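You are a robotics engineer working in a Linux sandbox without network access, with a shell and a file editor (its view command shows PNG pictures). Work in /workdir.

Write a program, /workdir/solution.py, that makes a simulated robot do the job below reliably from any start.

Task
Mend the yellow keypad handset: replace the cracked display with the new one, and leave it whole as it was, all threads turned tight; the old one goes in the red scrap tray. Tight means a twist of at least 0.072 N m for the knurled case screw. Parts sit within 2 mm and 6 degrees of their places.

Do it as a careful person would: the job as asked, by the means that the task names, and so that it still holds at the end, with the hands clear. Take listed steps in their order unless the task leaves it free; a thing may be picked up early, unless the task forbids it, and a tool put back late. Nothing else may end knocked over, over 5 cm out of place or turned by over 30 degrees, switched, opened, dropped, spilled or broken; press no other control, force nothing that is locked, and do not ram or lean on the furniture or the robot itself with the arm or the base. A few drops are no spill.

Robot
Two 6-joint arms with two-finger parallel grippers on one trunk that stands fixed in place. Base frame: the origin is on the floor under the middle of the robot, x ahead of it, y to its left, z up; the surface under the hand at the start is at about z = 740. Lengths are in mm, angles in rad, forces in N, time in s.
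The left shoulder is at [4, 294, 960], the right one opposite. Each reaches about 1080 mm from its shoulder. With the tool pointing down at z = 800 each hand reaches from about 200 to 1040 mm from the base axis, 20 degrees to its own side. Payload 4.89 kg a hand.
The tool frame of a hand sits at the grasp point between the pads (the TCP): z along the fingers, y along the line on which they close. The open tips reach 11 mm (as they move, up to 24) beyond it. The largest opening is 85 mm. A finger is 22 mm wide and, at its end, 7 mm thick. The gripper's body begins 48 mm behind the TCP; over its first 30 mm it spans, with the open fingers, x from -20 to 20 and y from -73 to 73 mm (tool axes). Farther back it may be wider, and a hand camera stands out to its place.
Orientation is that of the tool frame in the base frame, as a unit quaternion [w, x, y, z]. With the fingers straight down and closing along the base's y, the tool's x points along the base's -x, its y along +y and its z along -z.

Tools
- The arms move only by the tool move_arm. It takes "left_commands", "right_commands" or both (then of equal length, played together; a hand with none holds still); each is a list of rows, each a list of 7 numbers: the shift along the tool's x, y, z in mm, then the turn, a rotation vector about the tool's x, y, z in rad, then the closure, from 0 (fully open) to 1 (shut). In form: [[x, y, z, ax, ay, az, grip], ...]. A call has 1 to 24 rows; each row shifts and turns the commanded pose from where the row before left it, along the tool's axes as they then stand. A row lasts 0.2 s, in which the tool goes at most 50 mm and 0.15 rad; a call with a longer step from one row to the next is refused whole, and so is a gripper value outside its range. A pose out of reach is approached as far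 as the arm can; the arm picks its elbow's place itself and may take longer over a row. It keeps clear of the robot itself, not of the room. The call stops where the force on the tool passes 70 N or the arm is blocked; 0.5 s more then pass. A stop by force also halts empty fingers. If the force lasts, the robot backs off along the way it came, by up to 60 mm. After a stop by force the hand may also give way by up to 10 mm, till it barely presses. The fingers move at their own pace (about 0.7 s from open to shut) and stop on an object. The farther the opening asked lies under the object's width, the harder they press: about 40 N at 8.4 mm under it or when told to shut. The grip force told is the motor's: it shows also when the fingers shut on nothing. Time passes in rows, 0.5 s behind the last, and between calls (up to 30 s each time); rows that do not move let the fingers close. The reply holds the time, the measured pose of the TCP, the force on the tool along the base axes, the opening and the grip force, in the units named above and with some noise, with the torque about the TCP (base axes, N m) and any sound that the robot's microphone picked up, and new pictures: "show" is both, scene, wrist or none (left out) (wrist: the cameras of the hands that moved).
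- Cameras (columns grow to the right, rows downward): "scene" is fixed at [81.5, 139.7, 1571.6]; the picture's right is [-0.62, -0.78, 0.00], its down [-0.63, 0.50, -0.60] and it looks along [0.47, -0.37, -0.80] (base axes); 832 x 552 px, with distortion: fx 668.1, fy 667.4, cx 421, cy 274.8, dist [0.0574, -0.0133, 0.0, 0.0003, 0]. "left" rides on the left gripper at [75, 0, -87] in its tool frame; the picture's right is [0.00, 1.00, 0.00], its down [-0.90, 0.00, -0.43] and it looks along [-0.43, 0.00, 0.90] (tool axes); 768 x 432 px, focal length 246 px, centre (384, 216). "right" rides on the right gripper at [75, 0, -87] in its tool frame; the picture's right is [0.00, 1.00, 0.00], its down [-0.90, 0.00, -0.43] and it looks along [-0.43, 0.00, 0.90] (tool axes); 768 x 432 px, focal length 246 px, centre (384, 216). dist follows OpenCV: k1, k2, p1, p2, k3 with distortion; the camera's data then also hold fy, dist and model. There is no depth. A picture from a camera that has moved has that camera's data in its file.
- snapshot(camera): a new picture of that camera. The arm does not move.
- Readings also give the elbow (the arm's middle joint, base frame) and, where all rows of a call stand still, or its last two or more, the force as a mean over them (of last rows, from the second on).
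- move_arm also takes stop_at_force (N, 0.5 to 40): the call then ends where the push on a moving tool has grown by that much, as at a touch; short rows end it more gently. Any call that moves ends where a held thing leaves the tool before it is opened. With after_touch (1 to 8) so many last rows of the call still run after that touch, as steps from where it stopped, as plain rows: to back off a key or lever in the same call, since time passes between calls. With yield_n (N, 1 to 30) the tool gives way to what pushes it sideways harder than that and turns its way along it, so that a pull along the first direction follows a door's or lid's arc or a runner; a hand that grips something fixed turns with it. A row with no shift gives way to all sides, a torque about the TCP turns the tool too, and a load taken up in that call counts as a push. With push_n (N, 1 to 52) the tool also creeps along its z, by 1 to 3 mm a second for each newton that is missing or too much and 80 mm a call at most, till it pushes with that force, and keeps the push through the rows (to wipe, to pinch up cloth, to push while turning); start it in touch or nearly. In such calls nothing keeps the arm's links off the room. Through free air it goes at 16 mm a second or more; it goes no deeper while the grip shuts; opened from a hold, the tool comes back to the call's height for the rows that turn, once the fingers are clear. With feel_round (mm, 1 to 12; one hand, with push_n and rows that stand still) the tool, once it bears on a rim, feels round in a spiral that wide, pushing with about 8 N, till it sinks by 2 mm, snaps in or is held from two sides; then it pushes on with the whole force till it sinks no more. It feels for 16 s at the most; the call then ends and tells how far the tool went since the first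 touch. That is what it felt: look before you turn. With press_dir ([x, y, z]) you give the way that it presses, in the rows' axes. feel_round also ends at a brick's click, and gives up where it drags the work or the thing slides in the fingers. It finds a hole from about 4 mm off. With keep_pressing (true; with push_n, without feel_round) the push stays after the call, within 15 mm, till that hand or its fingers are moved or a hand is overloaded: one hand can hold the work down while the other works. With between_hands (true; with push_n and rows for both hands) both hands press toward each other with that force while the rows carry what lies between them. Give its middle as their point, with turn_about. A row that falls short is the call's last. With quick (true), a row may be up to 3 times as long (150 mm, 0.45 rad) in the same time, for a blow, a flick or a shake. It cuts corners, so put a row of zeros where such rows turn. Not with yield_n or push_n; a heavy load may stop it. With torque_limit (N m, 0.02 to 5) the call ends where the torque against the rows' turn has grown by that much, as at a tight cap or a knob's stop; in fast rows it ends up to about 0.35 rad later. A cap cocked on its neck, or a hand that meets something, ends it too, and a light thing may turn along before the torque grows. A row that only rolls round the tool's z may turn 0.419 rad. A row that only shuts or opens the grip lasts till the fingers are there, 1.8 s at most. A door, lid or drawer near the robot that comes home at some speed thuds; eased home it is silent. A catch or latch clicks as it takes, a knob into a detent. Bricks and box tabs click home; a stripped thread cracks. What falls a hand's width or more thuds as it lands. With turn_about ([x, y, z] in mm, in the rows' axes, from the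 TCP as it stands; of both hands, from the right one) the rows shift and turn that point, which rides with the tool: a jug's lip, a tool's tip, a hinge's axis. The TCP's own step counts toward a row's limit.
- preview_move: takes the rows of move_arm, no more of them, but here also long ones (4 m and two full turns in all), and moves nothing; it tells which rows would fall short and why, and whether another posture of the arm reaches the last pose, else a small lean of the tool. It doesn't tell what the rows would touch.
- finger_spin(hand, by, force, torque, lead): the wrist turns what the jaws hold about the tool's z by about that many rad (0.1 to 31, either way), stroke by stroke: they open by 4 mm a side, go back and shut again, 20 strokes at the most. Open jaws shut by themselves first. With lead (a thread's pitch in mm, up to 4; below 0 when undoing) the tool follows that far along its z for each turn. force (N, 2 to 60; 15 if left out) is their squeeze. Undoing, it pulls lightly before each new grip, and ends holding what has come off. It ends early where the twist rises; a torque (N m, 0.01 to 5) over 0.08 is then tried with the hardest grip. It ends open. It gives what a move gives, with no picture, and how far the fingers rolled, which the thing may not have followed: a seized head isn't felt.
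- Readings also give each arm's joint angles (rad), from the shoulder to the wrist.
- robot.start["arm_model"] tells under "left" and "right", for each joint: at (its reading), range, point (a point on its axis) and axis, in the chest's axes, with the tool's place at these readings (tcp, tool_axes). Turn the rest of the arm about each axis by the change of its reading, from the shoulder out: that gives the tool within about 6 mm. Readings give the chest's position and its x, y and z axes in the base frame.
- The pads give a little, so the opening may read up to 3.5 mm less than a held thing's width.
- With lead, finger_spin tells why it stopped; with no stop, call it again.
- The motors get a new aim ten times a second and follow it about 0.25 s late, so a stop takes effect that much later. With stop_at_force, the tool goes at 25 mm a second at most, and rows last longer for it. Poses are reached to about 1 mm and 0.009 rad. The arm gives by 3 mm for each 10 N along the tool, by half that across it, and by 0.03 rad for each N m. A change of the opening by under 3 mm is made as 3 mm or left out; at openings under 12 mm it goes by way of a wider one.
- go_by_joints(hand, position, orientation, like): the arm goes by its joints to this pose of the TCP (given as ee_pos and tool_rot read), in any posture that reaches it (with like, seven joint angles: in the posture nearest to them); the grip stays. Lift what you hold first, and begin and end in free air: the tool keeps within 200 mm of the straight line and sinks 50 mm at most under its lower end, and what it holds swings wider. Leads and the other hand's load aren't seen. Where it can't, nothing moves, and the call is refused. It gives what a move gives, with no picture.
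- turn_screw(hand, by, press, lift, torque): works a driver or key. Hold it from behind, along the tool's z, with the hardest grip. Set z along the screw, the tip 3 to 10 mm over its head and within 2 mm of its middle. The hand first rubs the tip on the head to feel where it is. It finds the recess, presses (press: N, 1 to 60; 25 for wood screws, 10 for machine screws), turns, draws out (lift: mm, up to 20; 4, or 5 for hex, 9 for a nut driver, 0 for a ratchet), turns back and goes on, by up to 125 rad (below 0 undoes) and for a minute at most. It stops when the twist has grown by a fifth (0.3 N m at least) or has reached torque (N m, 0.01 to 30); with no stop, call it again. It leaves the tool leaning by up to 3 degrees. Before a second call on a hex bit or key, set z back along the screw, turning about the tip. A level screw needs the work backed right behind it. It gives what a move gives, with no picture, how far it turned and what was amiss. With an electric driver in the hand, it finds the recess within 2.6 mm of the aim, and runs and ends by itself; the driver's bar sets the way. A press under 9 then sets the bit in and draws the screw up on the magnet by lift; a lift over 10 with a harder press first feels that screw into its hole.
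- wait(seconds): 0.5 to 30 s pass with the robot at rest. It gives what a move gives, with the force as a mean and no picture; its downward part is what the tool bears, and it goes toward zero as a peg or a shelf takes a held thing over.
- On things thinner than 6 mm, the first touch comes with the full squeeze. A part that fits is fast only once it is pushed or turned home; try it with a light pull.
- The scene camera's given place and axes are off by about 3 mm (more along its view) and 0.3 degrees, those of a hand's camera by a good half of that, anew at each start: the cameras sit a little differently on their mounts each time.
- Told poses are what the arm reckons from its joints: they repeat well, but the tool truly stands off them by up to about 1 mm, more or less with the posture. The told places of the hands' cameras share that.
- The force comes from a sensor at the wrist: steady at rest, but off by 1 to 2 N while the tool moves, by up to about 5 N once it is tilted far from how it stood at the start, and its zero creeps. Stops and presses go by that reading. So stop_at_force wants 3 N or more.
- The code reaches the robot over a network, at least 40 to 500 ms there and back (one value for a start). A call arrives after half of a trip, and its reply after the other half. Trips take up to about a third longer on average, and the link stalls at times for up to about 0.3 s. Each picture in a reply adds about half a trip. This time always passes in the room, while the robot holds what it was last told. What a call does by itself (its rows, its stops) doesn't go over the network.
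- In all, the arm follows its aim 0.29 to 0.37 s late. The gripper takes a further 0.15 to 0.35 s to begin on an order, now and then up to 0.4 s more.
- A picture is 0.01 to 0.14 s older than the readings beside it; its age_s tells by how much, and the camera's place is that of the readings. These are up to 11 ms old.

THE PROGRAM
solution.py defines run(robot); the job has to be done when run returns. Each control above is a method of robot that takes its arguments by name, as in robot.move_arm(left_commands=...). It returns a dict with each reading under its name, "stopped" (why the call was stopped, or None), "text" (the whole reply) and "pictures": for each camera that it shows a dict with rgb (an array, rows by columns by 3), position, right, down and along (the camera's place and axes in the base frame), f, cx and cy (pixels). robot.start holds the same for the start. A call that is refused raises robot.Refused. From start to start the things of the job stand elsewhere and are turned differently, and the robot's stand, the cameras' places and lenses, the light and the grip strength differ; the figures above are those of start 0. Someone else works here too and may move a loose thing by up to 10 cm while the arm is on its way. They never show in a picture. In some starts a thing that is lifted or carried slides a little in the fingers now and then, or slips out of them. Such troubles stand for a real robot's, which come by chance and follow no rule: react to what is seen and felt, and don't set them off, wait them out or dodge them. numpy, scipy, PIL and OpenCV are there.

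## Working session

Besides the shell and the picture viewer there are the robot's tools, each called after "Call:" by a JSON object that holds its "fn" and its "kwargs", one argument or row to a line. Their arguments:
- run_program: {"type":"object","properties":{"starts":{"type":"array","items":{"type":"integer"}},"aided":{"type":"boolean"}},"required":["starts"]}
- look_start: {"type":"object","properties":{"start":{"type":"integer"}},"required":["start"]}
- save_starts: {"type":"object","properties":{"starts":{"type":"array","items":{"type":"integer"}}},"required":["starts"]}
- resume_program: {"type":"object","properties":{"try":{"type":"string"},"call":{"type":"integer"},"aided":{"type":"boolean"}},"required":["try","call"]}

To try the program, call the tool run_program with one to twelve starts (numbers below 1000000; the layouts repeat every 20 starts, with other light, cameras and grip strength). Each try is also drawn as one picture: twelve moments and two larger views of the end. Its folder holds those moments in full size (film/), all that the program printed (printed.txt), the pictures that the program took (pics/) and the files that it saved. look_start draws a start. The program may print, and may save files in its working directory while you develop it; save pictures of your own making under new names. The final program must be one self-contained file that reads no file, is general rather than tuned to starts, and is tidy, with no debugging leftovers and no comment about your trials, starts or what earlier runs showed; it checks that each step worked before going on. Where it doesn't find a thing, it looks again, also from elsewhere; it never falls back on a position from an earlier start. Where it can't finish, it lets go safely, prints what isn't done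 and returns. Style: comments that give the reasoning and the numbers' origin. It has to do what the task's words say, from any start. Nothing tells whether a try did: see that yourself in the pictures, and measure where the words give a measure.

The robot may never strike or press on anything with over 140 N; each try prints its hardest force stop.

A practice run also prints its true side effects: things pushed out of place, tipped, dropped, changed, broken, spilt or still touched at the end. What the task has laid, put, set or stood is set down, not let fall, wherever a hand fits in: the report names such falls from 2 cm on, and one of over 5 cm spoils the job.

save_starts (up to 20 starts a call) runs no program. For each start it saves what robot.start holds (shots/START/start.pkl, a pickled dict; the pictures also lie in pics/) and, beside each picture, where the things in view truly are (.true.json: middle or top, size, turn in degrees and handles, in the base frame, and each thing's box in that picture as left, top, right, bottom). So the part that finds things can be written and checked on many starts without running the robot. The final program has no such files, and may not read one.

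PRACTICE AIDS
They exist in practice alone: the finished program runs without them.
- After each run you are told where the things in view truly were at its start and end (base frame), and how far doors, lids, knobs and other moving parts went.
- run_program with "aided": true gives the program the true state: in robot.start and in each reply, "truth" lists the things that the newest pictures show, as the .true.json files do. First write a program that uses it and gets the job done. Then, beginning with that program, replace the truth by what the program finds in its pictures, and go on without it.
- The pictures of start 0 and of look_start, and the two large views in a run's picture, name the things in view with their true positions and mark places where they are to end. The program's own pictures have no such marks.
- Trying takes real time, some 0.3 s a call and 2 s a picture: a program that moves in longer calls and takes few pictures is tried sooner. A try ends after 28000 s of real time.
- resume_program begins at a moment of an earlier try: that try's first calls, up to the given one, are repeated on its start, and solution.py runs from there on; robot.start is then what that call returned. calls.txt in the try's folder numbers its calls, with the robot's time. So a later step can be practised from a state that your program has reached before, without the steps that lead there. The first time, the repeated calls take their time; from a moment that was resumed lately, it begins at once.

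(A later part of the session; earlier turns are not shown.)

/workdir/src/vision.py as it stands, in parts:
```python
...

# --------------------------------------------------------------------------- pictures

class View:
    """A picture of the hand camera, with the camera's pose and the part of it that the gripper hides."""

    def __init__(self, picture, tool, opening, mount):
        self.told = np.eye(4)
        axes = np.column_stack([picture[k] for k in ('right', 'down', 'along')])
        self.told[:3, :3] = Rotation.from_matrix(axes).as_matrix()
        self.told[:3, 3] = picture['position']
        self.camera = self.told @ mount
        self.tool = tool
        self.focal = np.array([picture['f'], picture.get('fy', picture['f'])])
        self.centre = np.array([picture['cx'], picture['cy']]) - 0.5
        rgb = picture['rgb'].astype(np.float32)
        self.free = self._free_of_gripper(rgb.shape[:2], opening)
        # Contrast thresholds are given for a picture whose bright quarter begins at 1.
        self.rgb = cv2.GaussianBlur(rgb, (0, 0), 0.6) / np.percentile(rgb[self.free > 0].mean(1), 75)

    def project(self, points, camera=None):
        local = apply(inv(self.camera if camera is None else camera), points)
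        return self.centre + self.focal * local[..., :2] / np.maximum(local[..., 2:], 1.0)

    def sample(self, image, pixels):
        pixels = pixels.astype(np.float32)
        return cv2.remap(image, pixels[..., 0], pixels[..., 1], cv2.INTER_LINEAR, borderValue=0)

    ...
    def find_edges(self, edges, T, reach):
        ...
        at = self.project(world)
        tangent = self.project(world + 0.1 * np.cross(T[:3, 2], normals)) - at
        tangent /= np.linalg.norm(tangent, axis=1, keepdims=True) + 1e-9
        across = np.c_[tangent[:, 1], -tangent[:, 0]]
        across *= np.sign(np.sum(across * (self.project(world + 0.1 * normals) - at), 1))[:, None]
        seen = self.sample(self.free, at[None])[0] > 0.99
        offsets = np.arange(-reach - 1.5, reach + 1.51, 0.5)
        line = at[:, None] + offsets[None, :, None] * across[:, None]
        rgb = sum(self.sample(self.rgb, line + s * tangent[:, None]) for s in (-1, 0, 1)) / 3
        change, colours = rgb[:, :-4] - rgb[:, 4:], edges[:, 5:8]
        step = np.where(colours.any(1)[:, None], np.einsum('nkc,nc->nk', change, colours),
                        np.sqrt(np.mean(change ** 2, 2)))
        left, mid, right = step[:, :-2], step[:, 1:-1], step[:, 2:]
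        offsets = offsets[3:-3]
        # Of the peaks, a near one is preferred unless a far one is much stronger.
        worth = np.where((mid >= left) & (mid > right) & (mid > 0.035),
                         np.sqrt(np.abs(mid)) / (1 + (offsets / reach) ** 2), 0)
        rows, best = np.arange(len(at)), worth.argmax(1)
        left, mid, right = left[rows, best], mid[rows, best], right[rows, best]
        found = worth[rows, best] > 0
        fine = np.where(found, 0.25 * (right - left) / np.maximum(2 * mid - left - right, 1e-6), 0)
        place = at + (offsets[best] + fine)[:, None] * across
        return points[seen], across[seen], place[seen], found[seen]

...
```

View /workdir/start0/pics/000_scene.png

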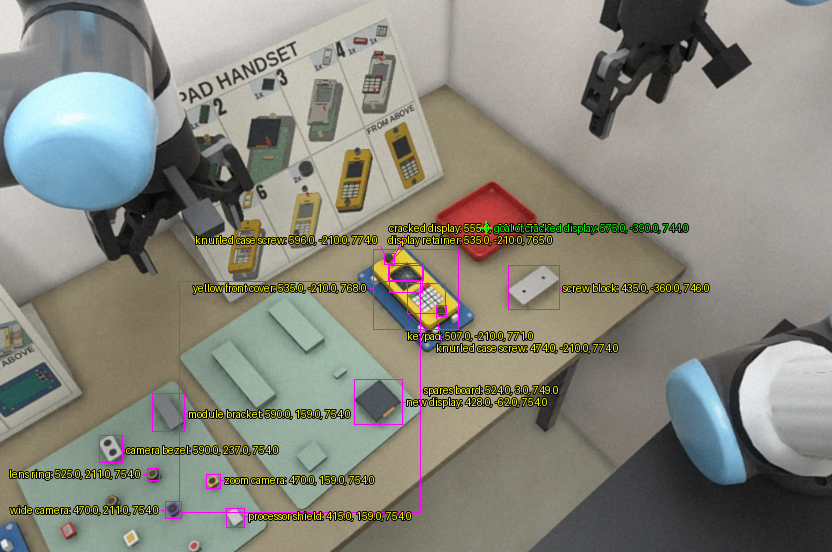

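```bash
cd /workdir; cat dev/e7.py; cut -c1-230 runs/007_start0/printed.txt | head -90
```

```text
def run(robot):
    L, A = Arm(robot, 'left'), Arm(robot, 'right')
    N = ('retainer', 'keypad', 'ear', 'body', 'cracked')
    A.grip = 1 - 54/85
    A.go([530, -210, 805], down()); A.st('over'); A.go([530, -210, 795], down()); A.st('over')
    A.goz(780, step=2, stop_at_force=3); A.st('touch'); A.show(*N)
    A.goz(A.cp[2] + 1.8, still=0)
    A.jaws(44); A.st('grip')
    z = A.cp[2]
    for d in (2, 5):
        A.goz(z + d, step=2, still=3); A.st('lift'); A.show(*N)
    if thing(A, 'cracked display')['centre'][2] > 765: 
        A.goz(z, step=2); A.jaws(60); A.goz(830); return
    A.goz(z + 20, step=5); A.show(*N)
    A.go([*board(69, -48), z + 20], down(np.radians(3)), step=20); A.show(*N)
    A.goz(z - 8, step=8, still=0)
    A.goz(z - 20, step=2, stop_at_force=3); A.st('retainer down'); A.show(*N)
    A.jaws(62); A.goz(810); A.show(*N)
    A.grip = 0
    for c, R in [([535, -210, 890], down(0, 0.444)), ([535-55, -210, 875], down(0, 0)), ([555, -210-75, 875], down(np.pi/2, 0))]:
        view(A, c, R); A.st('view'); A.show(*N)
    A.grip = 1 - 50/85
    A.go([555, -210, 800], down()); A.go([555, -210, 790], down())
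    A.goz(779, step=2, stop_at_force=3); A.st('touch'); A.show(*N)
    A.goz(A.cp[2] + 1.5, still=0)
    A.jaws(36); A.st('grip')
    z = A.cp[2]
    for d in (2, 4, 6):
        A.goz(z + d, step=2, still=3); A.st('lift'); A.show(*N)
    if thing(A, 'handset body')['centre'][2] > 763: 
        A.goz(z, step=2); A.jaws(60); A.goz(830); return
    A.goz(z + 20, step=5); A.show(*N)
    A.go([575, -390, z + 20], step=25); A.goz(775, step=8, still=0)
    A.goz(760, step=2, stop_at_force=3); A.st('tray'); A.jaws(56); A.goz(810); A.show(*N)
    A.grip = 0
    for c, R in [([535, -210, 890], down(0, 0.444)), ([535-55, -210, 875], down(0, 0)), ([555, -210-75, 875], down(np.pi/2, 0))]:
        view(A, c, R); A.st('view'); A.show(*N)
at screw t=8.6 p=[ 473.5 -209.2  798.9] c=[ 474.  -210.   798.9] rot=[-0.005 -0.    -2.597] F=[0.5 0.4 0.2] T=[-0.06  0.07  0.01] w=22.4 ff=0.0 stop=None []
stroke 0 t=12.9 p=[ 473.7 -209.4  799.8] c=[ 474.  -210.   798.9] rot=[ 0.003 -0.003  2.599] F=[0.38 0.14 0.17] T=[-0.03  0.05  0.02] w=13.7 ff=40.0 stop=None []
stroke 1 t=21.2 p=[ 473.6 -209.4  800.2] c=[ 474.  -210.   799.3] rot=[ 0.    -0.003  2.603] F=[-0.05 -0.23  2.99] T=[0.01 0.08 0.01] w=13.7 ff=40.1 stop=None []
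stroke 2 t=29.6 p=[ 473.1 -209.3  799.4] c=[ 474.  -210.   799.7] rot=[ 0.003 -0.003  2.599] F=[-0.02 -0.16 -0.43] T=[-0.01  0.06  0.02] w=13.7 ff=39.8 stop=None []
 pull t=31.4 p=[ 473.3 -209.4  802.5] c=[ 474.  -210.   803.7] rot=[ 0.003 -0.003  2.599] F=[ 0.52  0.3  -2.16] T=[ 0.    0.08 -0.01] w=13.7 ff=39.9 stop=None []
     yellow front cover [535.0, -210.0, 770.0] [58.0, 136.0, 11.0] -90.0 0 [764.0, 776.0]
     knurled case screw [474.0, -210.0, 779.0] [14.0, 14.0, 13.0] 83.0 0 [772.0, 785.0]
     knurled case screw [596.0, -210.0, 777.0] [14.0, 14.0, 13.0] -90.0 0 [770.0, 783.0]
stroke 3 t=41.2 p=[ 473.8 -209.5  799.9] c=[ 474.  -210.   800.1] rot=[0.    0.    2.603] F=[ 0.72  0.36 -0.04] T=[-0.07  0.03  0.01] w=13.7 ff=40.0 stop=None []
 pull t=43.0 p=[ 474.1 -209.7  802.3] c=[ 474.  -210.   804.1] rot=[0.    0.003 2.603] F=[ 2.13 -0.36 -3.1 ] T=[-0.04  0.05 -0.01] w=13.7 ff=39.7 stop=None []
     yellow front cover [535.0, -210.0, 769.0] [58.0, 136.0, 11.0] -90.0 1 [762.0, 776.0]
     knurled case screw [474.0, -210.0, 779.0] [14.0, 14.0, 13.0] 21.0 1 [772.0, 786.0]
     knurled case screw [596.0, -210.0, 774.0] [14.0, 14.0, 13.0] -90.0 1 [768.0, 781.0]
stroke 4 t=52.6 p=[ 473.8 -209.7  799.9] c=[ 474.  -210.   800.5] rot=[ 0.    -0.005  2.603] F=[ 0.15 -0.28  2.89] T=[-0.01  0.08  0.01] w=13.7 ff=40.0 stop=None []
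 pull t=54.4 p=[ 473.7 -209.9  802.4] c=[ 474.  -210.   804.5] rot=[ 0.003 -0.003  2.597] F=[ 0.79 -0.03 -2.31] T=[0.06 0.06 0.01] w=13.7 ff=39.9 stop=None []
     yellow front cover [535.0, -210.0, 770.0] [58.0, 136.0, 11.0] -90.0 0 [764.0, 776.0]
     knurled case screw [474.0, -210.0, 780.0] [14.0, 14.0, 13.0] -41.0 0 [773.0, 786.0]
     knurled case screw [596.0, -210.0, 776.0] [14.0, 14.0, 13.0] -90.0 0 [770.0, 783.0]
stroke 5 t=64.1 p=[ 474.3 -209.7  800. ] c=[ 474.  -210.   800.9] rot=[-0.003  0.     2.599] F=[ 0.57  0.52 -0.24] T=[-0.08  0.05  0.01] w=13.7 ff=39.7 stop=None []
 pull t=65.9 p=[ 474.3 -209.6  802.2] c=[ 474.  -210.   804.9] rot=[-0.003  0.003  2.597] F=[ 2.3  -0.56 -3.01] T=[-0.15 -0.03  0.  ] w=13.7 ff=39.9 stop=None []
     yellow front cover [535.0, -210.0, 769.0] [58.0, 136.0, 11.0] -90.0 1 [762.0, 776.0]
     knurled case screw [474.0, -210.0, 780.0] [14.0, 14.0, 13.0] -103.0 1 [773.0, 787.0]
     knurled case screw [596.0, -210.0, 775.0] [14.0, 14.0, 13.0] -90.0 1 [768.0, 781.0]
stroke 6 t=76.1 p=[ 473.5 -209.7  799.4] c=[ 474.  -210.   801.3] rot=[ 0.    -0.003  2.601] F=[ 0.7   0.35 -0.21] T=[-0.1   0.09  0.  ] w=13.2 ff=39.6 stop=None []
 pull t=77.8 p=[ 473.6 -209.5  803.4] c=[ 474.  -210.   805.3] rot=[ 0.    -0.003  2.601] F=[ 0.23  0.43 -0.41] T=[-0.09  0.04  0.  ] w=13.2 ff=40.3 stop=None []
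     yellow front cover [535.0, -210.0, 768.0] [58.0, 136.0, 11.0] -90.0 0 [762.0, 773.0]
     knurled case screw [474.0, -210.0, 782.0] [14.0, 14.0, 13.0] -165.0 0 [775.0, 788.0]
     knurled case screw [596.0, -210.0, 774.0] [14.0, 14.0, 13.0] -90.0 0 [768.0, 781.0]
up t=79.4 p=[ 473.6 -209.6  813.5] c=[ 474.  -210.   815.3] rot=[ 0.    -0.003  2.601] F=[ 0.3  0.3 -0.8] T=[-0.04  0.04 -0.01] w=13.2 ff=39.6 stop=None []
     yellow front cover [535.0, -210.0, 768.0] [58.0, 136.0, 11.0] -90.0 0 [762.0, 773.0]
     knurled case screw [474.0, -210.0, 792.0] [14.0, 14.0, 13.0] -165.0 0 [785.0, 798.0]
     knurled case screw [596.0, -210.0, 774.0] [14.0, 14.0, 13.0] -90.0 0 [768.0, 781.0]
in block t=86.7 p=[ 435.2 -379.2  776.3] c=[ 435.  -380.   776.3] rot=[-0.004  0.     0.006] F=[ 0.1 -0.2  0.2] T=[ 0.03 -0.01  0.03] w=13.2 ff=39.3 stop=stopped in row 6 (right hand): the force on the tool changed by as much as w
     knurled case screw [435.0, -380.0, 755.0] [14.0, 14.0, 13.0] 46.0 0 [748.0, 761.0]
     knurled case screw [596.0, -210.0, 774.0] [14.0, 14.0, 13.0] -90.0 0 [768.0, 781.0]
     knurled case screw [435.0, -380.0, 753.0] [14.0, 14.0, 13.0] 46.0 0 [746.0, 759.0]
     knurled case screw [596.0, -210.0, 774.0] [14.0, 14.0, 13.0] -90.0 0 [768.0, 781.0]
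at screw t=95.6 p=[ 594.9 -208.5  798.2] c=[ 596.  -210.   798.9] rot=[-0.    -0.003 -2.59 ] F=[0.9 0.5 0.1] T=[-0.06  0.13  0.02] w=21.3 ff=0.0 stop=None []
stroke 0 t=99.9 p=[ 595.3 -209.2  798.9] c=[ 596.  -210.   798.9] rot=[0.    0.003 2.611] F=[ 1.98 -1.6   2.26] T=[-0.04  0.07  0.  ] w=13.7 ff=39.5 stop=None []
stroke 1 t=108.2 p=[ 595.5 -209.2  798.7] c=[ 596.  -210.   799.3] rot=[-0.003  0.     2.609] F=[ 1.92 -2.2   1.44] T=[-0.06 -0.03 -0.01] w=13.7 ff=39.8 stop=None []
stroke 2 t=116.3 p=[ 595.4 -209.1  798.6] c=[ 596.  -210.   799.7] rot=[0.    0.008 2.613] F=[ 2.68 -1.23 -0.4 ] T=[-0.09  0.01  0.  ] w=13.7 ff=40.0 stop=None []
stroke 3 t=124.8 p=[ 595.1 -209.1  798.6] c=[ 596.  -210.   800.1] rot=[0.003 0.003 2.608] F=[-0.3  -1.16  2.57] T=[-0.07  0.04  0.  ] w=13.7 ff=39.8 stop=None []
stroke 4 t=133.2 p=[ 595.5 -209.3  798.7] c=[ 596.  -210.   800.5] rot=[-0.008  0.003  2.611] F=[ 1.69 -1.94  1.78] T=[-0.06  0.05  0.  ] w=13.2 ff=39.8 stop=None []
stroke 5 t=141.7 p=[ 595.5 -209.3  798.9] c=[ 596.  -210.   800.9] rot=[-0.008  0.005  2.609] F=[ 1.95 -1.9   2.  ] T=[ 0.01  0.03 -0.01] w=13.7 ff=39.9 stop=None []
stroke 6 t=150.2 p=[ 595.3 -209.1  798. ] c=[ 596.  -210.   801.3] rot=[-0.005  0.003  2.608] F=[ 0.28  0.04 -0.46] T=[-0.05  0.06  0.01] w=13.7 ff=40.2 stop=None []
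 pull t=151.9 p=[ 595.4 -209.1  801.9] c=[ 596.  -210.   805.3] rot=[-0.005  0.003  2.608] F=[ 0.1   0.05 -1.02] T=[-0.01 -0.01  0.01] w=13.7 ff=39.8 stop=None []
     yellow front cover [535.0, -210.0, 768.0] [58.0, 136.0, 11.0] -90.0 0 [762.0, 773.0]
     knurled case screw [435.0, -380.0, 753.0] [14.0, 14.0, 13.0] 46.0 0 [746.0, 759.0]
     knurled case screw [595.0, -209.0, 782.0] [14.0, 14.0, 13.0] -163.0 0 [775.0, 788.0]
up t=153.5 p=[ 594.7 -208.5  812.5] c=[ 596.  -210.   815.3] rot=[-0.005  0.003  2.608] F=[ 0.1  0.4 -0.8] T=[-0.04  0.02  0.  ] w=13.7 ff=39.5 stop=None []
     yellow front cover [535.0, -210.0, 768.0] [58.0, 136.0, 11.0] -90.0 0 [762.0, 773.0]
     knurled case screw [435.0, -380.0, 753.0] [14.0, 14.0, 13.0] 46.0 0 [746.0, 759.0]
     knurled case screw [595.0, -209.0, 792.0] [14.0, 14.0, 13.0] -163.0 0 [785.0, 799.0]
in block t=161.1 p=[ 435.2 -339.6  776.2] c=[ 435.  -340.   776.2] rot=[-0.002  0.004  0.01 ] F=[ 0.3 -0.4  0. ] T=[0.06 0.03 0.01] w=13.7 ff=40.1 stop=stopped in row 6 (right hand): the force on the tool changed by as much as was
     knurled case screw [435.0, -380.0, 753.0] [14.0, 14.0, 13.0] 46.0 0 [746.0, 759.0]
     knurled case screw [435.0, -340.0, 756.0] [14.0, 14.0, 13.0] 49.0 0 [750.0, 763.0]
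     knurled case screw [435.0, -380.0, 753.0] [14.0, 14.0, 13.0] 46.0 0 [746.0, 759.0]
     knurled case screw [435.0, -340.0, 753.0] [14.0, 14.0, 13.0] 46.0 0 [746.0, 759.0]
     keypad [507.0, -210.0, 771.0] [42.0, 42.0, 7.0] -90.0 0 [767.0, 774.0]
     earpiece capsule [582.0, -210.0, 769.0] [22.0, 8.0, 4.0] -90.0 0 [767.0, 771.0]
     yellow front cover [535.0, -210.0, 768.0] [58.0, 136.0, 11.0] -90.0 0 [762.0, 773.0]
     handset body [535.0, -210.0, 762.0] [58.0, 136.0, 20.0] -90.0 0 [752.0, 772.0]
at cover t=168.0 p=[ 534.  -208.7  784. ] c=[ 535. -210.  784.] rot=[0.    0.    0.008] F=[0.6 0.4 0. ] T=[-0.06  0.08  0.02] w=70.3 ff=0.0 stop=None []
grip t=169.4 p=[ 533.9 -209.   784.1] c=[ 535. -210.  784.] rot=[-0.002  0.     0.008] F=[ 0.88 -0.71  0.88] T=[-0.01  0.09  0.03] w=58.0 ff=23.6 stop=None []
lift t=170.9 p=[ 534.2 -208.9  784.9] c=[ 535. -210.  786.] rot=[-0.002  0.     0.008] F=[ 0.47 -0.09 -0.22] T=[-0.06  0.01  0.02] w=58.0 ff=23.8 stop=None []
     keypad [507.0, -210.0, 771.0] [42.0, 42.0, 7.0] -90.0 0 [767.0, 774.0]
     earpiece capsule [582.0, -209.0, 769.0] [22.0, 8.0, 4.0] -90.0 0 [767.0, 771.0]
     yellow front cover [535.0, -209.0, 769.0] [58.0, 136.0, 11.0] -90.0 0 [763.0, 774.0]
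     handset body [535.0, -210.0, 762.0] [58.0, 136.0, 20.0] -90.0 0 [752.0, 772.0]
lift t=172.7 p=[ 534.1 -209.2  787. ] c=[ 535. -210.  788.] rot=[-0.002  0.     0.008] F=[ 0.43  0.01 -0.34] T=[0.01 0.07 0.01] w=58.0 ff=23.3 stop=None []
     keypad [507.0, -210.0, 771.0] [42.0, 42.0, 7.0] -90.0 0 [767.0, 774.0]
     earpiece capsule [582.0, -209.0, 769.0] [22.0, 8.0, 4.0] -90.0 0 [767.0, 771.0]
     yellow front cover [535.0, -209.0, 771.0] [58.0, 136.0, 11.0] -90.0 0 [765.0, 776.0]
     handset body [535.0, -210.0, 762.0] [58.0, 136.0, 20.0] -90.0 0 [752.0, 772.0]
lift t=174.7 p=[ 533.9 -209.   790.1] c=[ 535. -210.  791.] rot=[-0.002  0.     0.008] F=[ 0.41 -0.2  -0.36] T=[0.07 0.05 0.  ] w=58.0 ff=22.9 stop=None []
     keypad [507.0, -210.0, 771.0] [42.0, 42.0, 7.0] -90.0 0 [767.0, 774.0]
     earpiece capsule [582.0, -209.0, 769.0] [22.0, 8.0, 4.0] -90.0 0 [767.0, 771.0]
     yellow front cover [535.0, -209.0, 774.0] [58.0, 136.0, 11.0] -90.0 0 [768.0, 779.0]
     handset body [535.0, -210.0, 762.0] [58.0, 136.0, 20.0] -90.0 0 [752.0, 772.0]
     new display [428.0, -62.0, 754.0] [44.0, 46.0, 4.0] -87.0 0 [752.0, 756.0]
     display retainer [535.0, -210.0, 765.0] [50.0, 106.0, 6.0] -90.0 0 [762.0, 768.0]
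     keypad [507.0, -210.0, 771.0] [42.0, 42.0, 7.0] -90.0 0 [767.0, 774.0]
     earpiece capsule [582.0, -209.0, 769.0] [22.0, 8.0, 4.0] -90.0 0 [767.0, 771.0]
     yellow front cover [534.0, -209.0, 792.0] [58.0, 136.0, 11.0] -90.0 0 [786.0, 797.0]
     knurled case screw [435.0, -380.0, 753.0] [14.0, 14.0, 13.0] 46.0 0 [746.0, 759.0]
     knurled case screw [435.0, -340.0, 753.0] [14.0, 14.0, 13.0] 46.0 0 [746.0, 759.0]
     cracked display [555.0, -210.0, 764.0] [44.0, 46.0, 4.0] -90.0 0 [762.0, 766.0]
     red scrap tray [575.0, -390.0, 744.0] [120.0, 100.0] -90.0 None None
     handset body [535.0, -210.0, 762.0] [58.0, 136.0, 20.0] -90.0 0 [752.0, 772.0]
     screw block [435.0, -360.0, 746.0] [76.0, 34.0, 12.0] -90.0 0 [740.0, 752.0]
```

```bash
cd /workdir; cat dev/mont.py; ls runs/009_start1/pics | grep png | tr '\n' ' '; echo; ls runs/007_start0/pics | grep png | tr '\n' ' '; echo;  ls runs/008_start0/pics | grep png | tr '\n' ' '; cat runs/010_start2/printed.txt | cut -c1-150 | head -60
```

```text
import sys
from PIL import Image, ImageDraw
def mont(files, out, cols=2, scale=1.0, crop=None, rot=0):
    ims=[]
    for f in files:
        im=Image.open(f).convert('RGB')
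        if crop: im=im.crop(crop)
        if rot: im=im.rotate(rot,expand=True)
        im=im.resize((int(im.width*scale),int(im.height*scale)),Image.LANCZOS)
        ImageDraw.Draw(im).text((4,4),'/'.join(f.split('/')[-3:]),fill=(0,255,255))
        ims.append(im)
    w=max(i.width for i in ims);h=max(i.height for i in ims)
    W=Image.new('RGB',(w*cols,h*((len(ims)+cols-1)//cols)))
    for i,im in enumerate(ims): W.paste(im,((i%cols)*w,(i//cols)*h))
    W.save(out)
if __name__=='__main__':
    import argparse
    a=argparse.ArgumentParser();a.add_argument('files',nargs='+');a.add_argument('-o',default='/tmp/m.png');a.add_argument('-c',type=int,default=2);a.add_argument('-s',type=float,default=1);a.add_argument('-k',type=lambda s:tuple(map(int,s.split(','))));a.add_argument('-r',type=int,default=0)
    x=a.parse_args();mont(x.files,x.o,x.c,x.s,x.k,x.r)
000_left.png 000_right.png 000_scene.png 004_right.png 006_right.png 009_right.png 013_right.png 019_right.png 038_right.png 045_right.png 048_right.png 053_right.png 075_right.png 078_right.png 080_right.png 084_right.png 086_right.png 088_right.png 090_right.png 096_right.png 098_right.png 102_right.png 104_right.png 106_right.png 112_right.png 114_right.png 117_right.png 119_right.png 121_right.png 127_right.png 129_right.png 133_right.png 135_right.png 137_right.png 139_right.png 141_right.png 143_right.png 147_right.png 149_right.png 152_right.png 155_right.png 158_right.png 160_right.png 164_right.png 166_right.png 169_right.png 173_right.png 175_right.png 177_right.png 181_right.png 184_right.png 187_right.png 190_right.png 195_right.png 200_right.png 204_right.png 209_right.png 214_right.png 229_right.png 234_right.png 250_right.png 254_right.png 270_right.png 274_right.png 290_right.png 295_right.png 297_right.png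 
000_left.png 000_right.png 000_scene.png 015_right.png 022_right.png 029_right.png 036_right.png 043_right.png 045_right.png 049_right.png 052_right.png 056_right.png 081_right.png 084_right.png 087_right.png 090_right.png 094_right.png 096_right.png 100_right.png 103_right.png 105_right.png 107_right.png 109_right.png 115_right.png 117_right.png 119_right.png 122_right.png 
123_right.png 127_right.png 132_right.png 134_right.png 136_right.png 138_right.png 141_right.png 145_right.png 147_right.png 149_right.png 151_right.png 156_right.png 160_right.png 162_right.png 164_right.png 167_right.png 173_right.png 175_right.png 178_right.png 180_right.png start [0.4 0.1 0.2] [0. 0. 0.]
still [0.5 0.  0.3] [0. 0. 0.]
one 3 [ 0.5 -0.  -0. ] [ 0.  0. -3.]
one 3 [0.5 0.2 0.6] [ 0.  0. -1.]
one 3 [ 0.1 -0.3  0.3] [-0.  0.  3.]
one 3 [0.3 0.4 0.4] [-0.  0. -0.]
one 3 [ 0.6  0.3 -0. ] [-0.  0.  5.]
one 3 [0.1 0.4 0.6] [-0. -0.  1.]
one 8 [-0.1 -0.1  0.5] [-0. -0.  1.]
one 8 [0.1 0.1 0.2] [-0. -0. -1.]
one 8 [0.4 0.  0.5] [-0. -0.  3.]
one 8 [0.5 0.1 0.3] [-0.  0. -1.]
one 8 [0.6 0.1 0.4] [-0.  0.  1.]
one 8 [ 0.3 -0.   0.5] [-0.  0. -1.]
1.2 steps [-0.3  0.1  0.7] [ 0.  0. -3.]
1.2 steps [0.2 0.4 0.5] [-0. -0.  2.]
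1.2 steps [ 0.4 -0.2  0.5] [ 0. -0. -1.]
1.2 steps [ 0.1 -0.3  0.6] [-0. -0. -0.]
1.2 steps [ 0.2  -0.31  0.3 ] [ 0. -0. -1.]
1.2 steps [0.3  0.19 0.2 ] [ 0. -0. -3.]
force [0.01 0.19 0.  ] [-0.  0. -2.]
force [ 0.3  -0.41  0.4 ] [ 0. -0.  3.]
force [-0.2  -0.51  0.4 ] [0. 0. 3.]
force [-0.19 -0.11  0.5 ] [ 0. -0.  1.]
force [0.51 0.09 0.3 ] [ 0.  0. -3.]
force [ 0.71 -0.21  0.5 ] [ 0.  0. -3.]
far [ 0.03 -0.03  0.  ] [ 0.  2. -0.]
  still [-0.07  0.07  0.2 ] [ 0.  0. -0.]
  down [-0.17  0.17  0.4 ] [ 0.  0. -0.]
far [0.43 0.17 0.3 ] [ 0.  2. -0.]
  still [0.43 0.27 0.3 ] [ 0.  0. -0.]
  down [ 0.23 -0.03  0.3 ] [ 0.  0. -0.]
far [ 0.13 -0.03  0.2 ] [ 0.  0. -0.]
  still [ 0.33 -0.23  0.2 ] [ 0.  0. -0.]
  down [-0.07 -0.13  0.  ] [ 0.  0. -0.]
far [0.53 0.37 0.5 ] [ 0.  0. -0.]
  still [0.53 0.17 0.6 ] [ 0.  0. -0.]
  down [0.33 0.07 0.3 ] [ 0.  0. -0.]
far [ 0.03 -0.13  0.4 ] [ 2. -0. -0.]
  still [0.03 0.07 0.3 ] [ 0.  0. -0.]
  down [-0.17 -0.03  0.1 ] [ 0.  0. -0.]
far [0.53 0.47 0.3 ] [ 0.  0. -0.]
  still [0.53 0.57 0.2 ] [ 0.  0. -0.]
  down [ 0.63 -0.43  0.1 ] [ 0.  0. -0.]
far [-0.07  0.37  0.4 ] [ 0.  0. -0.]
  still [0.03 0.17 0.4 ] [ 0.  0. -0.]
  down [0.03 0.07 0.1 ] [ 0.  0. -0.]
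far [ 0.13  0.27 -0.1 ] [ 0.  2. -0.]
  still [0.13 0.17 0.1 ] [ 0.  0. -0.]
  down [0.23 0.17 0.2 ] [ 0.  0. -0.]
```

```bash
cd /workdir; R=runs/009_start1/pics; python dev/mont.py $R/004_right.png $R/006_right.png $R/084_right.png $R/096_right.png $R/112_right.png $R/129_right.png -c 2 -o /tmp/m.png
```

```text
(no output)
```

View /tmp/m.png

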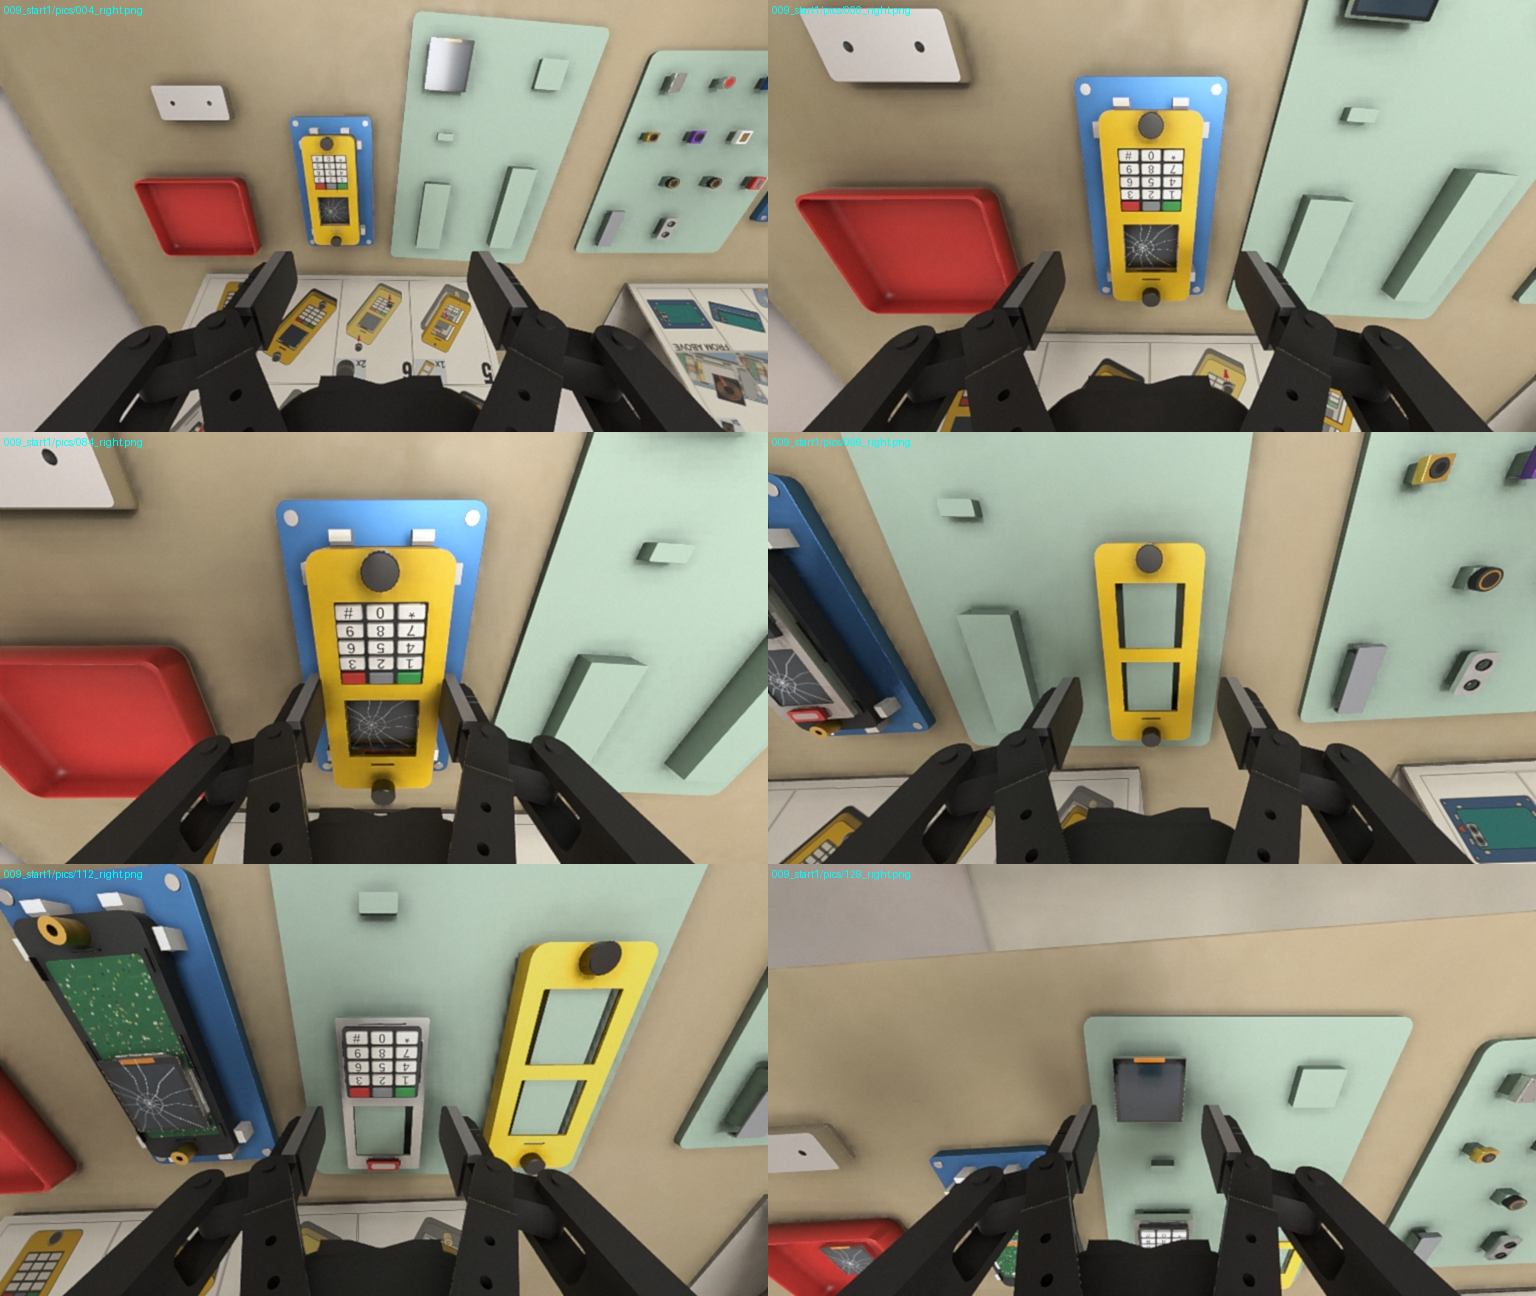

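```bash
cd /workdir; python - <<'E'
s=open('src/vision.py').read()
s=s.replace("""        # Contrast thresholds are given for a picture whose bright quarter begins at 1.
        self.rgb = cv2.GaussianBlur(rgb, (0, 0), 0.6) / np.percentile(rgb[self.free > 0].mean(1), 75)
""","""        # Contrast thresholds are given for a picture whose bright quarter begins at 1.
        rgb /= max(np.percentile(rgb[self.free > 0].mean(1), 75), 1.0)
        self.rgb = cv2.GaussianBlur(rgb, (0, 0), 0.6)
        # The lens blurs light, not pixel values: in those, bright things look bigger than they are.
        self.light = cv2.GaussianBlur(rgb ** GAMMA, (0, 0), 0.6)
""")
s=s.replace("""        rgb = sum(self.sample(self.rgb, line + s * tangent[:, None]) for s in (-1, 0, 1)) / 3
        change, colours = rgb[:, :-4] - rgb[:, 4:], edges[:, 5:8]
        step = np.where(colours.any(1)[:, None], np.einsum('nkc,nc->nk', change, colours),
                        np.sqrt(np.mean(change ** 2, 2)))
        left, mid, right = step[:, :-2], step[:, 1:-1], step[:, 2:]
        offsets = offsets[3:-3]
        # Of the peaks, a near one is preferred unless a far one is much stronger.
        worth = np.where((mid >= left) & (mid > right) & (mid > 0.035),
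                         np.sqrt(np.abs(mid)) / (1 + (offsets / reach) ** 2), 0)
""","""
        def steps(image):
            profile = sum(self.sample(image, line + s * tangent[:, None]) for s in (-1, 0, 1)) / 3
            change, colours = profile[:, :-4] - profile[:, 4:], edges[:, 5:8]
            return np.where(colours.any(1)[:, None], np.einsum('nkc,nc->nk', change, colours),
                            np.sqrt(np.mean(change ** 2, 2)))

        step, contrast = steps(self.light), steps(self.rgb)[:, 1:-1]
        left, mid, right = step[:, :-2], step[:, 1:-1], step[:, 2:]
        offsets = offsets[3:-3]
        # Of the peaks, a near one is preferred unless a far one is much stronger.
        worth = np.where((mid >= left) & (mid > right) & (contrast > 0.03),
                         np.sqrt(np.abs(contrast)) / (1 + (offsets / reach) ** 2), 0)
""")
s=s.replace("""# --------------------------------------------------------------------------- pictures
""","""# --------------------------------------------------------------------------- pictures

GAMMA = 2.0

""")
open('src/vision.py','w').write(s)
E
grep -n "rep\|stop" runs/009_start1/calls.txt | head -3; sed -n 1,200p runs/009_start1/printed.txt | cut -c1-420 | sed -n 22,62p
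```

```text
     knurled case screw [674.0, -261.0, 778.0] y78.0 t0 [771.0, 784.0]; knurled case screw [796.0, -260.0, 778.0] y77.0 t0 [771.0, 784.0]
     new display [600.0, -132.0, 754.0] y-94.0 t0 [752.0, 756.0]; display retainer [735.0, -260.0, 765.0] y-89.0 t0 [762.0, 768.0]; keypad [708.0, -261.0, 771.0] y-89.0 t0 [767.0, 774.0]; earpiece capsule [782.0, -260.0, 769.0] y-90.0 t0 [767.0, 771.0]; yellow front cover [735.0, -260.0, 768.0] y-90.0 t0 [762.0, 773.0]; knurled case screw [674.0, -261.0, 778.0] y78.0 t0 [771.0, 784.0]; knurled case screw [796.0, -260
at cover t=157.2 p=[ 735.1 -259.9  783.9] c=[ 735.1 -259.9  783.9] rot=[ 0.002 -0.004 -0.002] F=[0.2  0.45 0.17] T=[-0.01  0.01  0.01] w=70.7 ff=0.0  
grip t=158.8 p=[ 735.2 -259.9  784.1] c=[ 735.1 -259.9  783.9] rot=[ 0.002 -0.006 -0.002] F=[0.1  0.46 0.36] T=[-0.08  0.    0.  ] w=58.1 ff=32.1  
lift t=160.7 p=[ 735.3 -259.9  788. ] c=[ 735.1 -260.   787.9] rot=[ 0.002 -0.006 -0.002] F=[-0.08  0.29 -0.31] T=[-0.07 -0.03  0.  ] w=58.1 ff=31.9  
     new display [600.0, -132.0, 754.0] y-94.0 t0 [752.0, 756.0]; display retainer [735.0, -260.0, 765.0] y-89.0 t0 [762.0, 768.0]; keypad [708.0, -261.0, 771.0] y-89.0 t0 [767.0, 774.0]; earpiece capsule [782.0, -260.0, 769.0] y-90.0 t0 [767.0, 771.0]; yellow front cover [735.0, -260.0, 772.0] y-90.0 t0 [766.0, 777.0]; knurled case screw [674.0, -261.0, 778.0] y78.0 t0 [772.0, 785.0]; knurled case screw [796.0, -260
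     new display [600.0, -132.0, 754.0] y-94.0 t0 [752.0, 756.0]; display retainer [735.0, -260.0, 765.0] y-89.0 t0 [762.0, 768.0]; keypad [708.0, -261.0, 771.0] y-89.0 t0 [767.0, 774.0]; earpiece capsule [782.0, -260.0, 769.0] y-90.0 t0 [767.0, 771.0]; yellow front cover [735.0, -260.0, 785.0] y-90.0 t0 [780.0, 791.0]; knurled case screw [674.0, -260.0, 792.0] y78.0 t0 [785.0, 799.0]; knurled case screw [796.0, -260
cover down t=168.5 p=[761.3 -32.5 771.6] c=[761.2 -32.7 771.6] rot=[ 0.    -0.002 -0.066] F=[0.1 0.2 1. ] T=[-0.03 -0.08  0.01] w=58.1 ff=32.2 stopped in row 5 (right hand): the force on the tool changed by as much as was asked; the  
     yellow front cover [761.0, -33.0, 755.0] y-94.0 t0 [749.0, 761.0]; knurled case screw [700.0, -29.0, 762.0] y75.0 t0 [755.0, 768.0]; knurled case screw [822.0, -36.0, 762.0] y73.0 t0 [755.0, 768.0]
     new display [600.0, -132.0, 754.0] y-94.0 t0 [752.0, 756.0]; display retainer [735.0, -260.0, 765.0] y-89.0 t0 [762.0, 768.0]; keypad [708.0, -261.0, 771.0] y-89.0 t0 [767.0, 774.0]; earpiece capsule [782.0, -260.0, 769.0] y-90.0 t0 [767.0, 771.0]; yellow front cover [761.0, -33.0, 755.0] y-94.0 t0 [749.0, 761.0]; knurled case screw [700.0, -29.0, 762.0] y75.0 t0 [755.0, 768.0]; knurled case screw [822.0, -36.0,
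grip ret t=176.0 p=[ 730.5 -259.8  784.4] c=[ 730.2 -260.1  784. ] rot=[ 0.     0.002 -0.002] F=[-0.09  1.13  1.62] T=[-0.11  0.03  0.  ] w=50.0 ff=31.7  
     new display [600.0, -132.0, 754.0] y-94.0 t0 [752.0, 756.0]; display retainer [735.0, -260.0, 779.0] y-90.0 t0 [775.0, 782.0]; keypad [707.0, -260.0, 784.0] y-90.0 t0 [781.0, 788.0]; earpiece capsule [782.0, -260.0, 783.0] y-90.0 t0 [781.0, 785.0]; yellow front cover [761.0, -33.0, 755.0] y-94.0 t0 [749.0, 761.0]; knurled case screw [700.0, -29.0, 762.0] y75.0 t0 [755.0, 768.0]; knurled case screw [822.0, -36.0,
retainer down t=183.1 p=[ 769.3 -132.   774.2] c=[ 769.5 -132.   774.2] rot=[-0.004  0.    -0.07 ] F=[0.8 0.2 1.6] T=[-0.02  0.11  0.02] w=50.0 ff=31.9 stopped in row 5 (right hand): the force on the tool changed by as much as was asked; the  
     new display [600.0, -132.0, 754.0] y-94.0 t0 [752.0, 756.0]; display retainer [774.0, -132.0, 755.0] y-94.0 t0 [752.0, 758.0]; keypad [747.0, -131.0, 761.0] y-94.0 t0 [757.0, 764.0]; earpiece capsule [821.0, -135.0, 759.0] y-94.0 t0 [757.0, 761.0]; yellow front cover [761.0, -33.0, 755.0] y-94.0 t0 [749.0, 761.0]; knurled case screw [700.0, -29.0, 762.0] y75.0 t0 [755.0, 768.0]; knurled case screw [822.0, -36.0,
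grip disp t=189.9 p=[ 755.3 -259.5  785.9] c=[ 755.2 -259.8  785.1] rot=[ 0.    -0.002  0.004] F=[0.04 0.31 1.53] T=[-0.11  0.06  0.  ] w=43.9 ff=31.7  
     cracked display [755.0, -260.0, 772.0] y-90.0 t0 [770.0, 774.0]; handset body [735.0, -260.0, 762.0] y-90.0 t0 [752.0, 772.0]
tray t=196.9 p=[ 774.5 -440.2  767.7] c=[ 775.2 -440.   767.7] rot=[ 0.002 -0.002  0.004] F=[0.6 0.9 0.9] T=[-0.13  0.09  0.02] w=43.9 ff=31.8 stopped in row 5 (right hand): the force on the tool changed by as much as was asked; the  
     cracked display [774.0, -440.0, 746.0] y-90.0 t0 [744.0, 748.0]
     new display [600.0, -132.0, 754.0] y-94.0 t0 [752.0, 756.0]
grip new t=205.7 p=[ 600.1 -131.6  774.9] c=[ 600.  -131.8  775. ] rot=[ 0.004 -0.002 -0.068] F=[ 0.18 -0.05  0.79] T=[-0.01  0.03  0.02] w=43.9 ff=39.8  
     new display [600.0, -132.0, 754.0] y-94.0 t0 [752.0, 756.0]
above t=211.3 p=[ 755.1 -259.5  788.8] c=[ 755.2 -259.5  788.9] rot=[-0.006 -0.002 -0.006] F=[0.3 0.5 0.6] T=[-0.08  0.04  0.02] w=43.9 ff=39.8  
     new display [755.0, -260.0, 768.0] y-90.0 t0 [766.0, 770.0]; handset body [735.0, -260.0, 762.0] y-90.0 t0 [752.0, 772.0]
seat 785.9 t=213.3 p=[ 755.1 -259.5  785.5] c=[ 755.2 -259.5  785.5] rot=[-0.004 -0.002 -0.006] F=[-0.2  0.3  1.4] T=[-0.06 -0.02  0.02] w=43.9 ff=40.1 stopped in row 7 (right hand): the force on the tool changed by as much as was asked; the  
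     new display [755.0, -260.0, 765.0] y-90.0 t0 [763.0, 767.0]; handset body [735.0, -260.0, 762.0] y-90.0 t0 [752.0, 772.0]
press t=215.0 p=[ 755.1 -259.5  785.3] c=[ 755.2 -259.5  784. ] rot=[-0.004 -0.002 -0.006] F=[-0.89 -0.08  4.47] T=[0.08 0.02 0.04] w=43.9 ff=39.7  
     new display [755.0, -260.0, 764.0] y-90.0 t0 [762.0, 767.0]; handset body [735.0, -260.0, 762.0] y-90.0 t0 [752.0, 772.0]
     new display [755.0, -260.0, 764.0] y-90.0 t0 [762.0, 766.0]; handset body [735.0, -260.0, 762.0] y-90.0 t0 [752.0, 772.0]
grip ret t=222.8 p=[ 769.  -132.   774.5] c=[ 769.2 -132.   774.4] rot=[ 0.002  0.004 -0.066] F=[0.14 0.25 0.61] T=[-0.03  0.03  0.03] w=50.0 ff=31.8  
above t=228.2 p=[ 730.7 -259.9  788.2] c=[ 730.6 -259.8  788.3] rot=[-0.002  0.002 -0.004] F=[0.1 0.1 0.2] T=[-0.02  0.01  0.02] w=50.0 ff=31.4  
     new display [755.0, -260.0, 764.0] y-90.0 t0 [762.0, 766.0]; display retainer [736.0, -260.0, 769.0] y-90.0 t1 [765.0, 773.0]; keypad [708.0, -260.0, 775.0] y-90.0 t1 [771.0, 778.0]; earpiece capsule [783.0, -260.0, 773.0] y-90.0 t1 [771.0, 775.0]; yellow front cover [761.0, -33.0, 755.0] y-94.0 t0 [749.0, 761.0]; knurled case screw [700.0, -29.0, 762.0] y75.0 t0 [755.0, 768.0]; knurled case screw [822.0, -36.0,
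seat 784.4 t=230.1 p=[ 730.5 -259.9  785.5] c=[ 730.6 -259.9  785.5] rot=[-0.002  0.002 -0.002] F=[-0.9 -0.4  0.7] T=[ 0.06 -0.11  0.01] w=50.0 ff=31.7 stopped in row 6 (right hand): the force on the tool changed by as much as was asked; the  
     new display [755.0, -260.0, 764.0] y-90.0 t0 [762.0, 766.0]; display retainer [736.0, -260.0, 766.0] y-90.0 t1 [763.0, 770.0]; keypad [708.0, -260.0, 772.0] y-90.0 t1 [768.0, 776.0]; earpiece capsule [783.0, -260.0, 771.0] y-90.0 t1 [768.0, 773.0]; yellow front cover [761.0, -33.0, 755.0] y-94.0 t0 [749.0, 761.0]; knurled case screw [700.0, -29.0, 762.0] y75.0 t0 [755.0, 768.0]; knurled case screw [822.0, -36.0,
press t=231.7 p=[ 730.3 -259.8  785.1] c=[ 730.6 -259.9  784. ] rot=[-0.002 -0.002 -0.004] F=[-1.1  -0.08  2.28] T=[-0.01 -0.11  0.02] w=50.0 ff=32.3  
     new display [755.0, -260.0, 764.0] y-90.0 t0 [762.0, 766.0]; display retainer [735.0, -260.0, 765.0] y-90.0 t0 [762.0, 768.0]; keypad [708.0, -260.0, 771.0] y-90.0 t0 [767.0, 774.0]; earpiece capsule [782.0, -260.0, 769.0] y-90.0 t0 [767.0, 771.0]; yellow front cover [761.0, -33.0, 755.0] y-94.0 t0 [749.0, 761.0]; knurled case screw [700.0, -29.0, 762.0] y75.0 t0 [755.0, 768.0]; knurled case screw [822.0, -36.0,
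grip cover t=239.6 p=[760.8 -32.7 771.8] c=[761.1 -32.6 771.8] rot=[-0.002  0.    -0.066] F=[0.31 0.25 0.67] T=[-0.06  0.07  0.01] w=58.1 ff=31.6  
above t=246.4 p=[ 735.  -260.2  790.4] c=[ 735.1 -260.   790.2] rot=[0.    0.002 0.   ] F=[-0.1  0.1  0.3] T=[-0.01 -0.03  0.02] w=58.1 ff=31.8  
     new display [755.0, -260.0, 764.0] y-90.0 t0 [762.0, 766.0]; display retainer [735.0, -260.0, 765.0] y-90.0 t0 [762.0, 768.0]; keypad [708.0, -260.0, 771.0] y-90.0 t0 [767.0, 774.0]; earpiece capsule [782.0, -260.0, 769.0] y-90.0 t0 [767.0, 771.0]; yellow front cover [736.0, -260.0, 774.0] y-90.0 t1 [767.0, 780.0]; knurled case screw [675.0, -261.0, 780.0] y78.0 t1 [774.0, 787.0]; knurled case screw [797.0, -260
seat 784.1 t=248.6 p=[ 735.2 -260.1  784.9] c=[ 735.1 -260.   784.9] rot=[0.    0.002 0.   ] F=[0.  0.  0.9] T=[-0.01 -0.04  0.  ] w=58.1 ff=31.4 stopped in row 8 (right hand): the force on the tool changed by as much as was asked; the  
     new display [755.0, -260.0, 764.0] y-90.0 t0 [762.0, 766.0]; display retainer [735.0, -260.0, 765.0] y-90.0 t0 [762.0, 768.0]; keypad [708.0, -260.0, 771.0] y-90.0 t0 [767.0, 774.0]; earpiece capsule [782.0, -260.0, 769.0] y-90.0 t0 [767.0, 771.0]; yellow front cover [736.0, -260.0, 768.0] y-90.0 t1 [762.0, 775.0]; knurled case screw [674.0, -260.0, 778.0] y77.0 t0 [771.0, 784.0]; knurled case screw [841.0, -264
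press t=250.2 p=[ 735.2 -260.1  784.5] c=[ 735.1 -260.   783.4] rot=[ 0.002 -0.002  0.   ] F=[-0.95  0.09  2.92] T=[ 0.04 -0.13 -0.02] w=58.1 ff=31.6  
```

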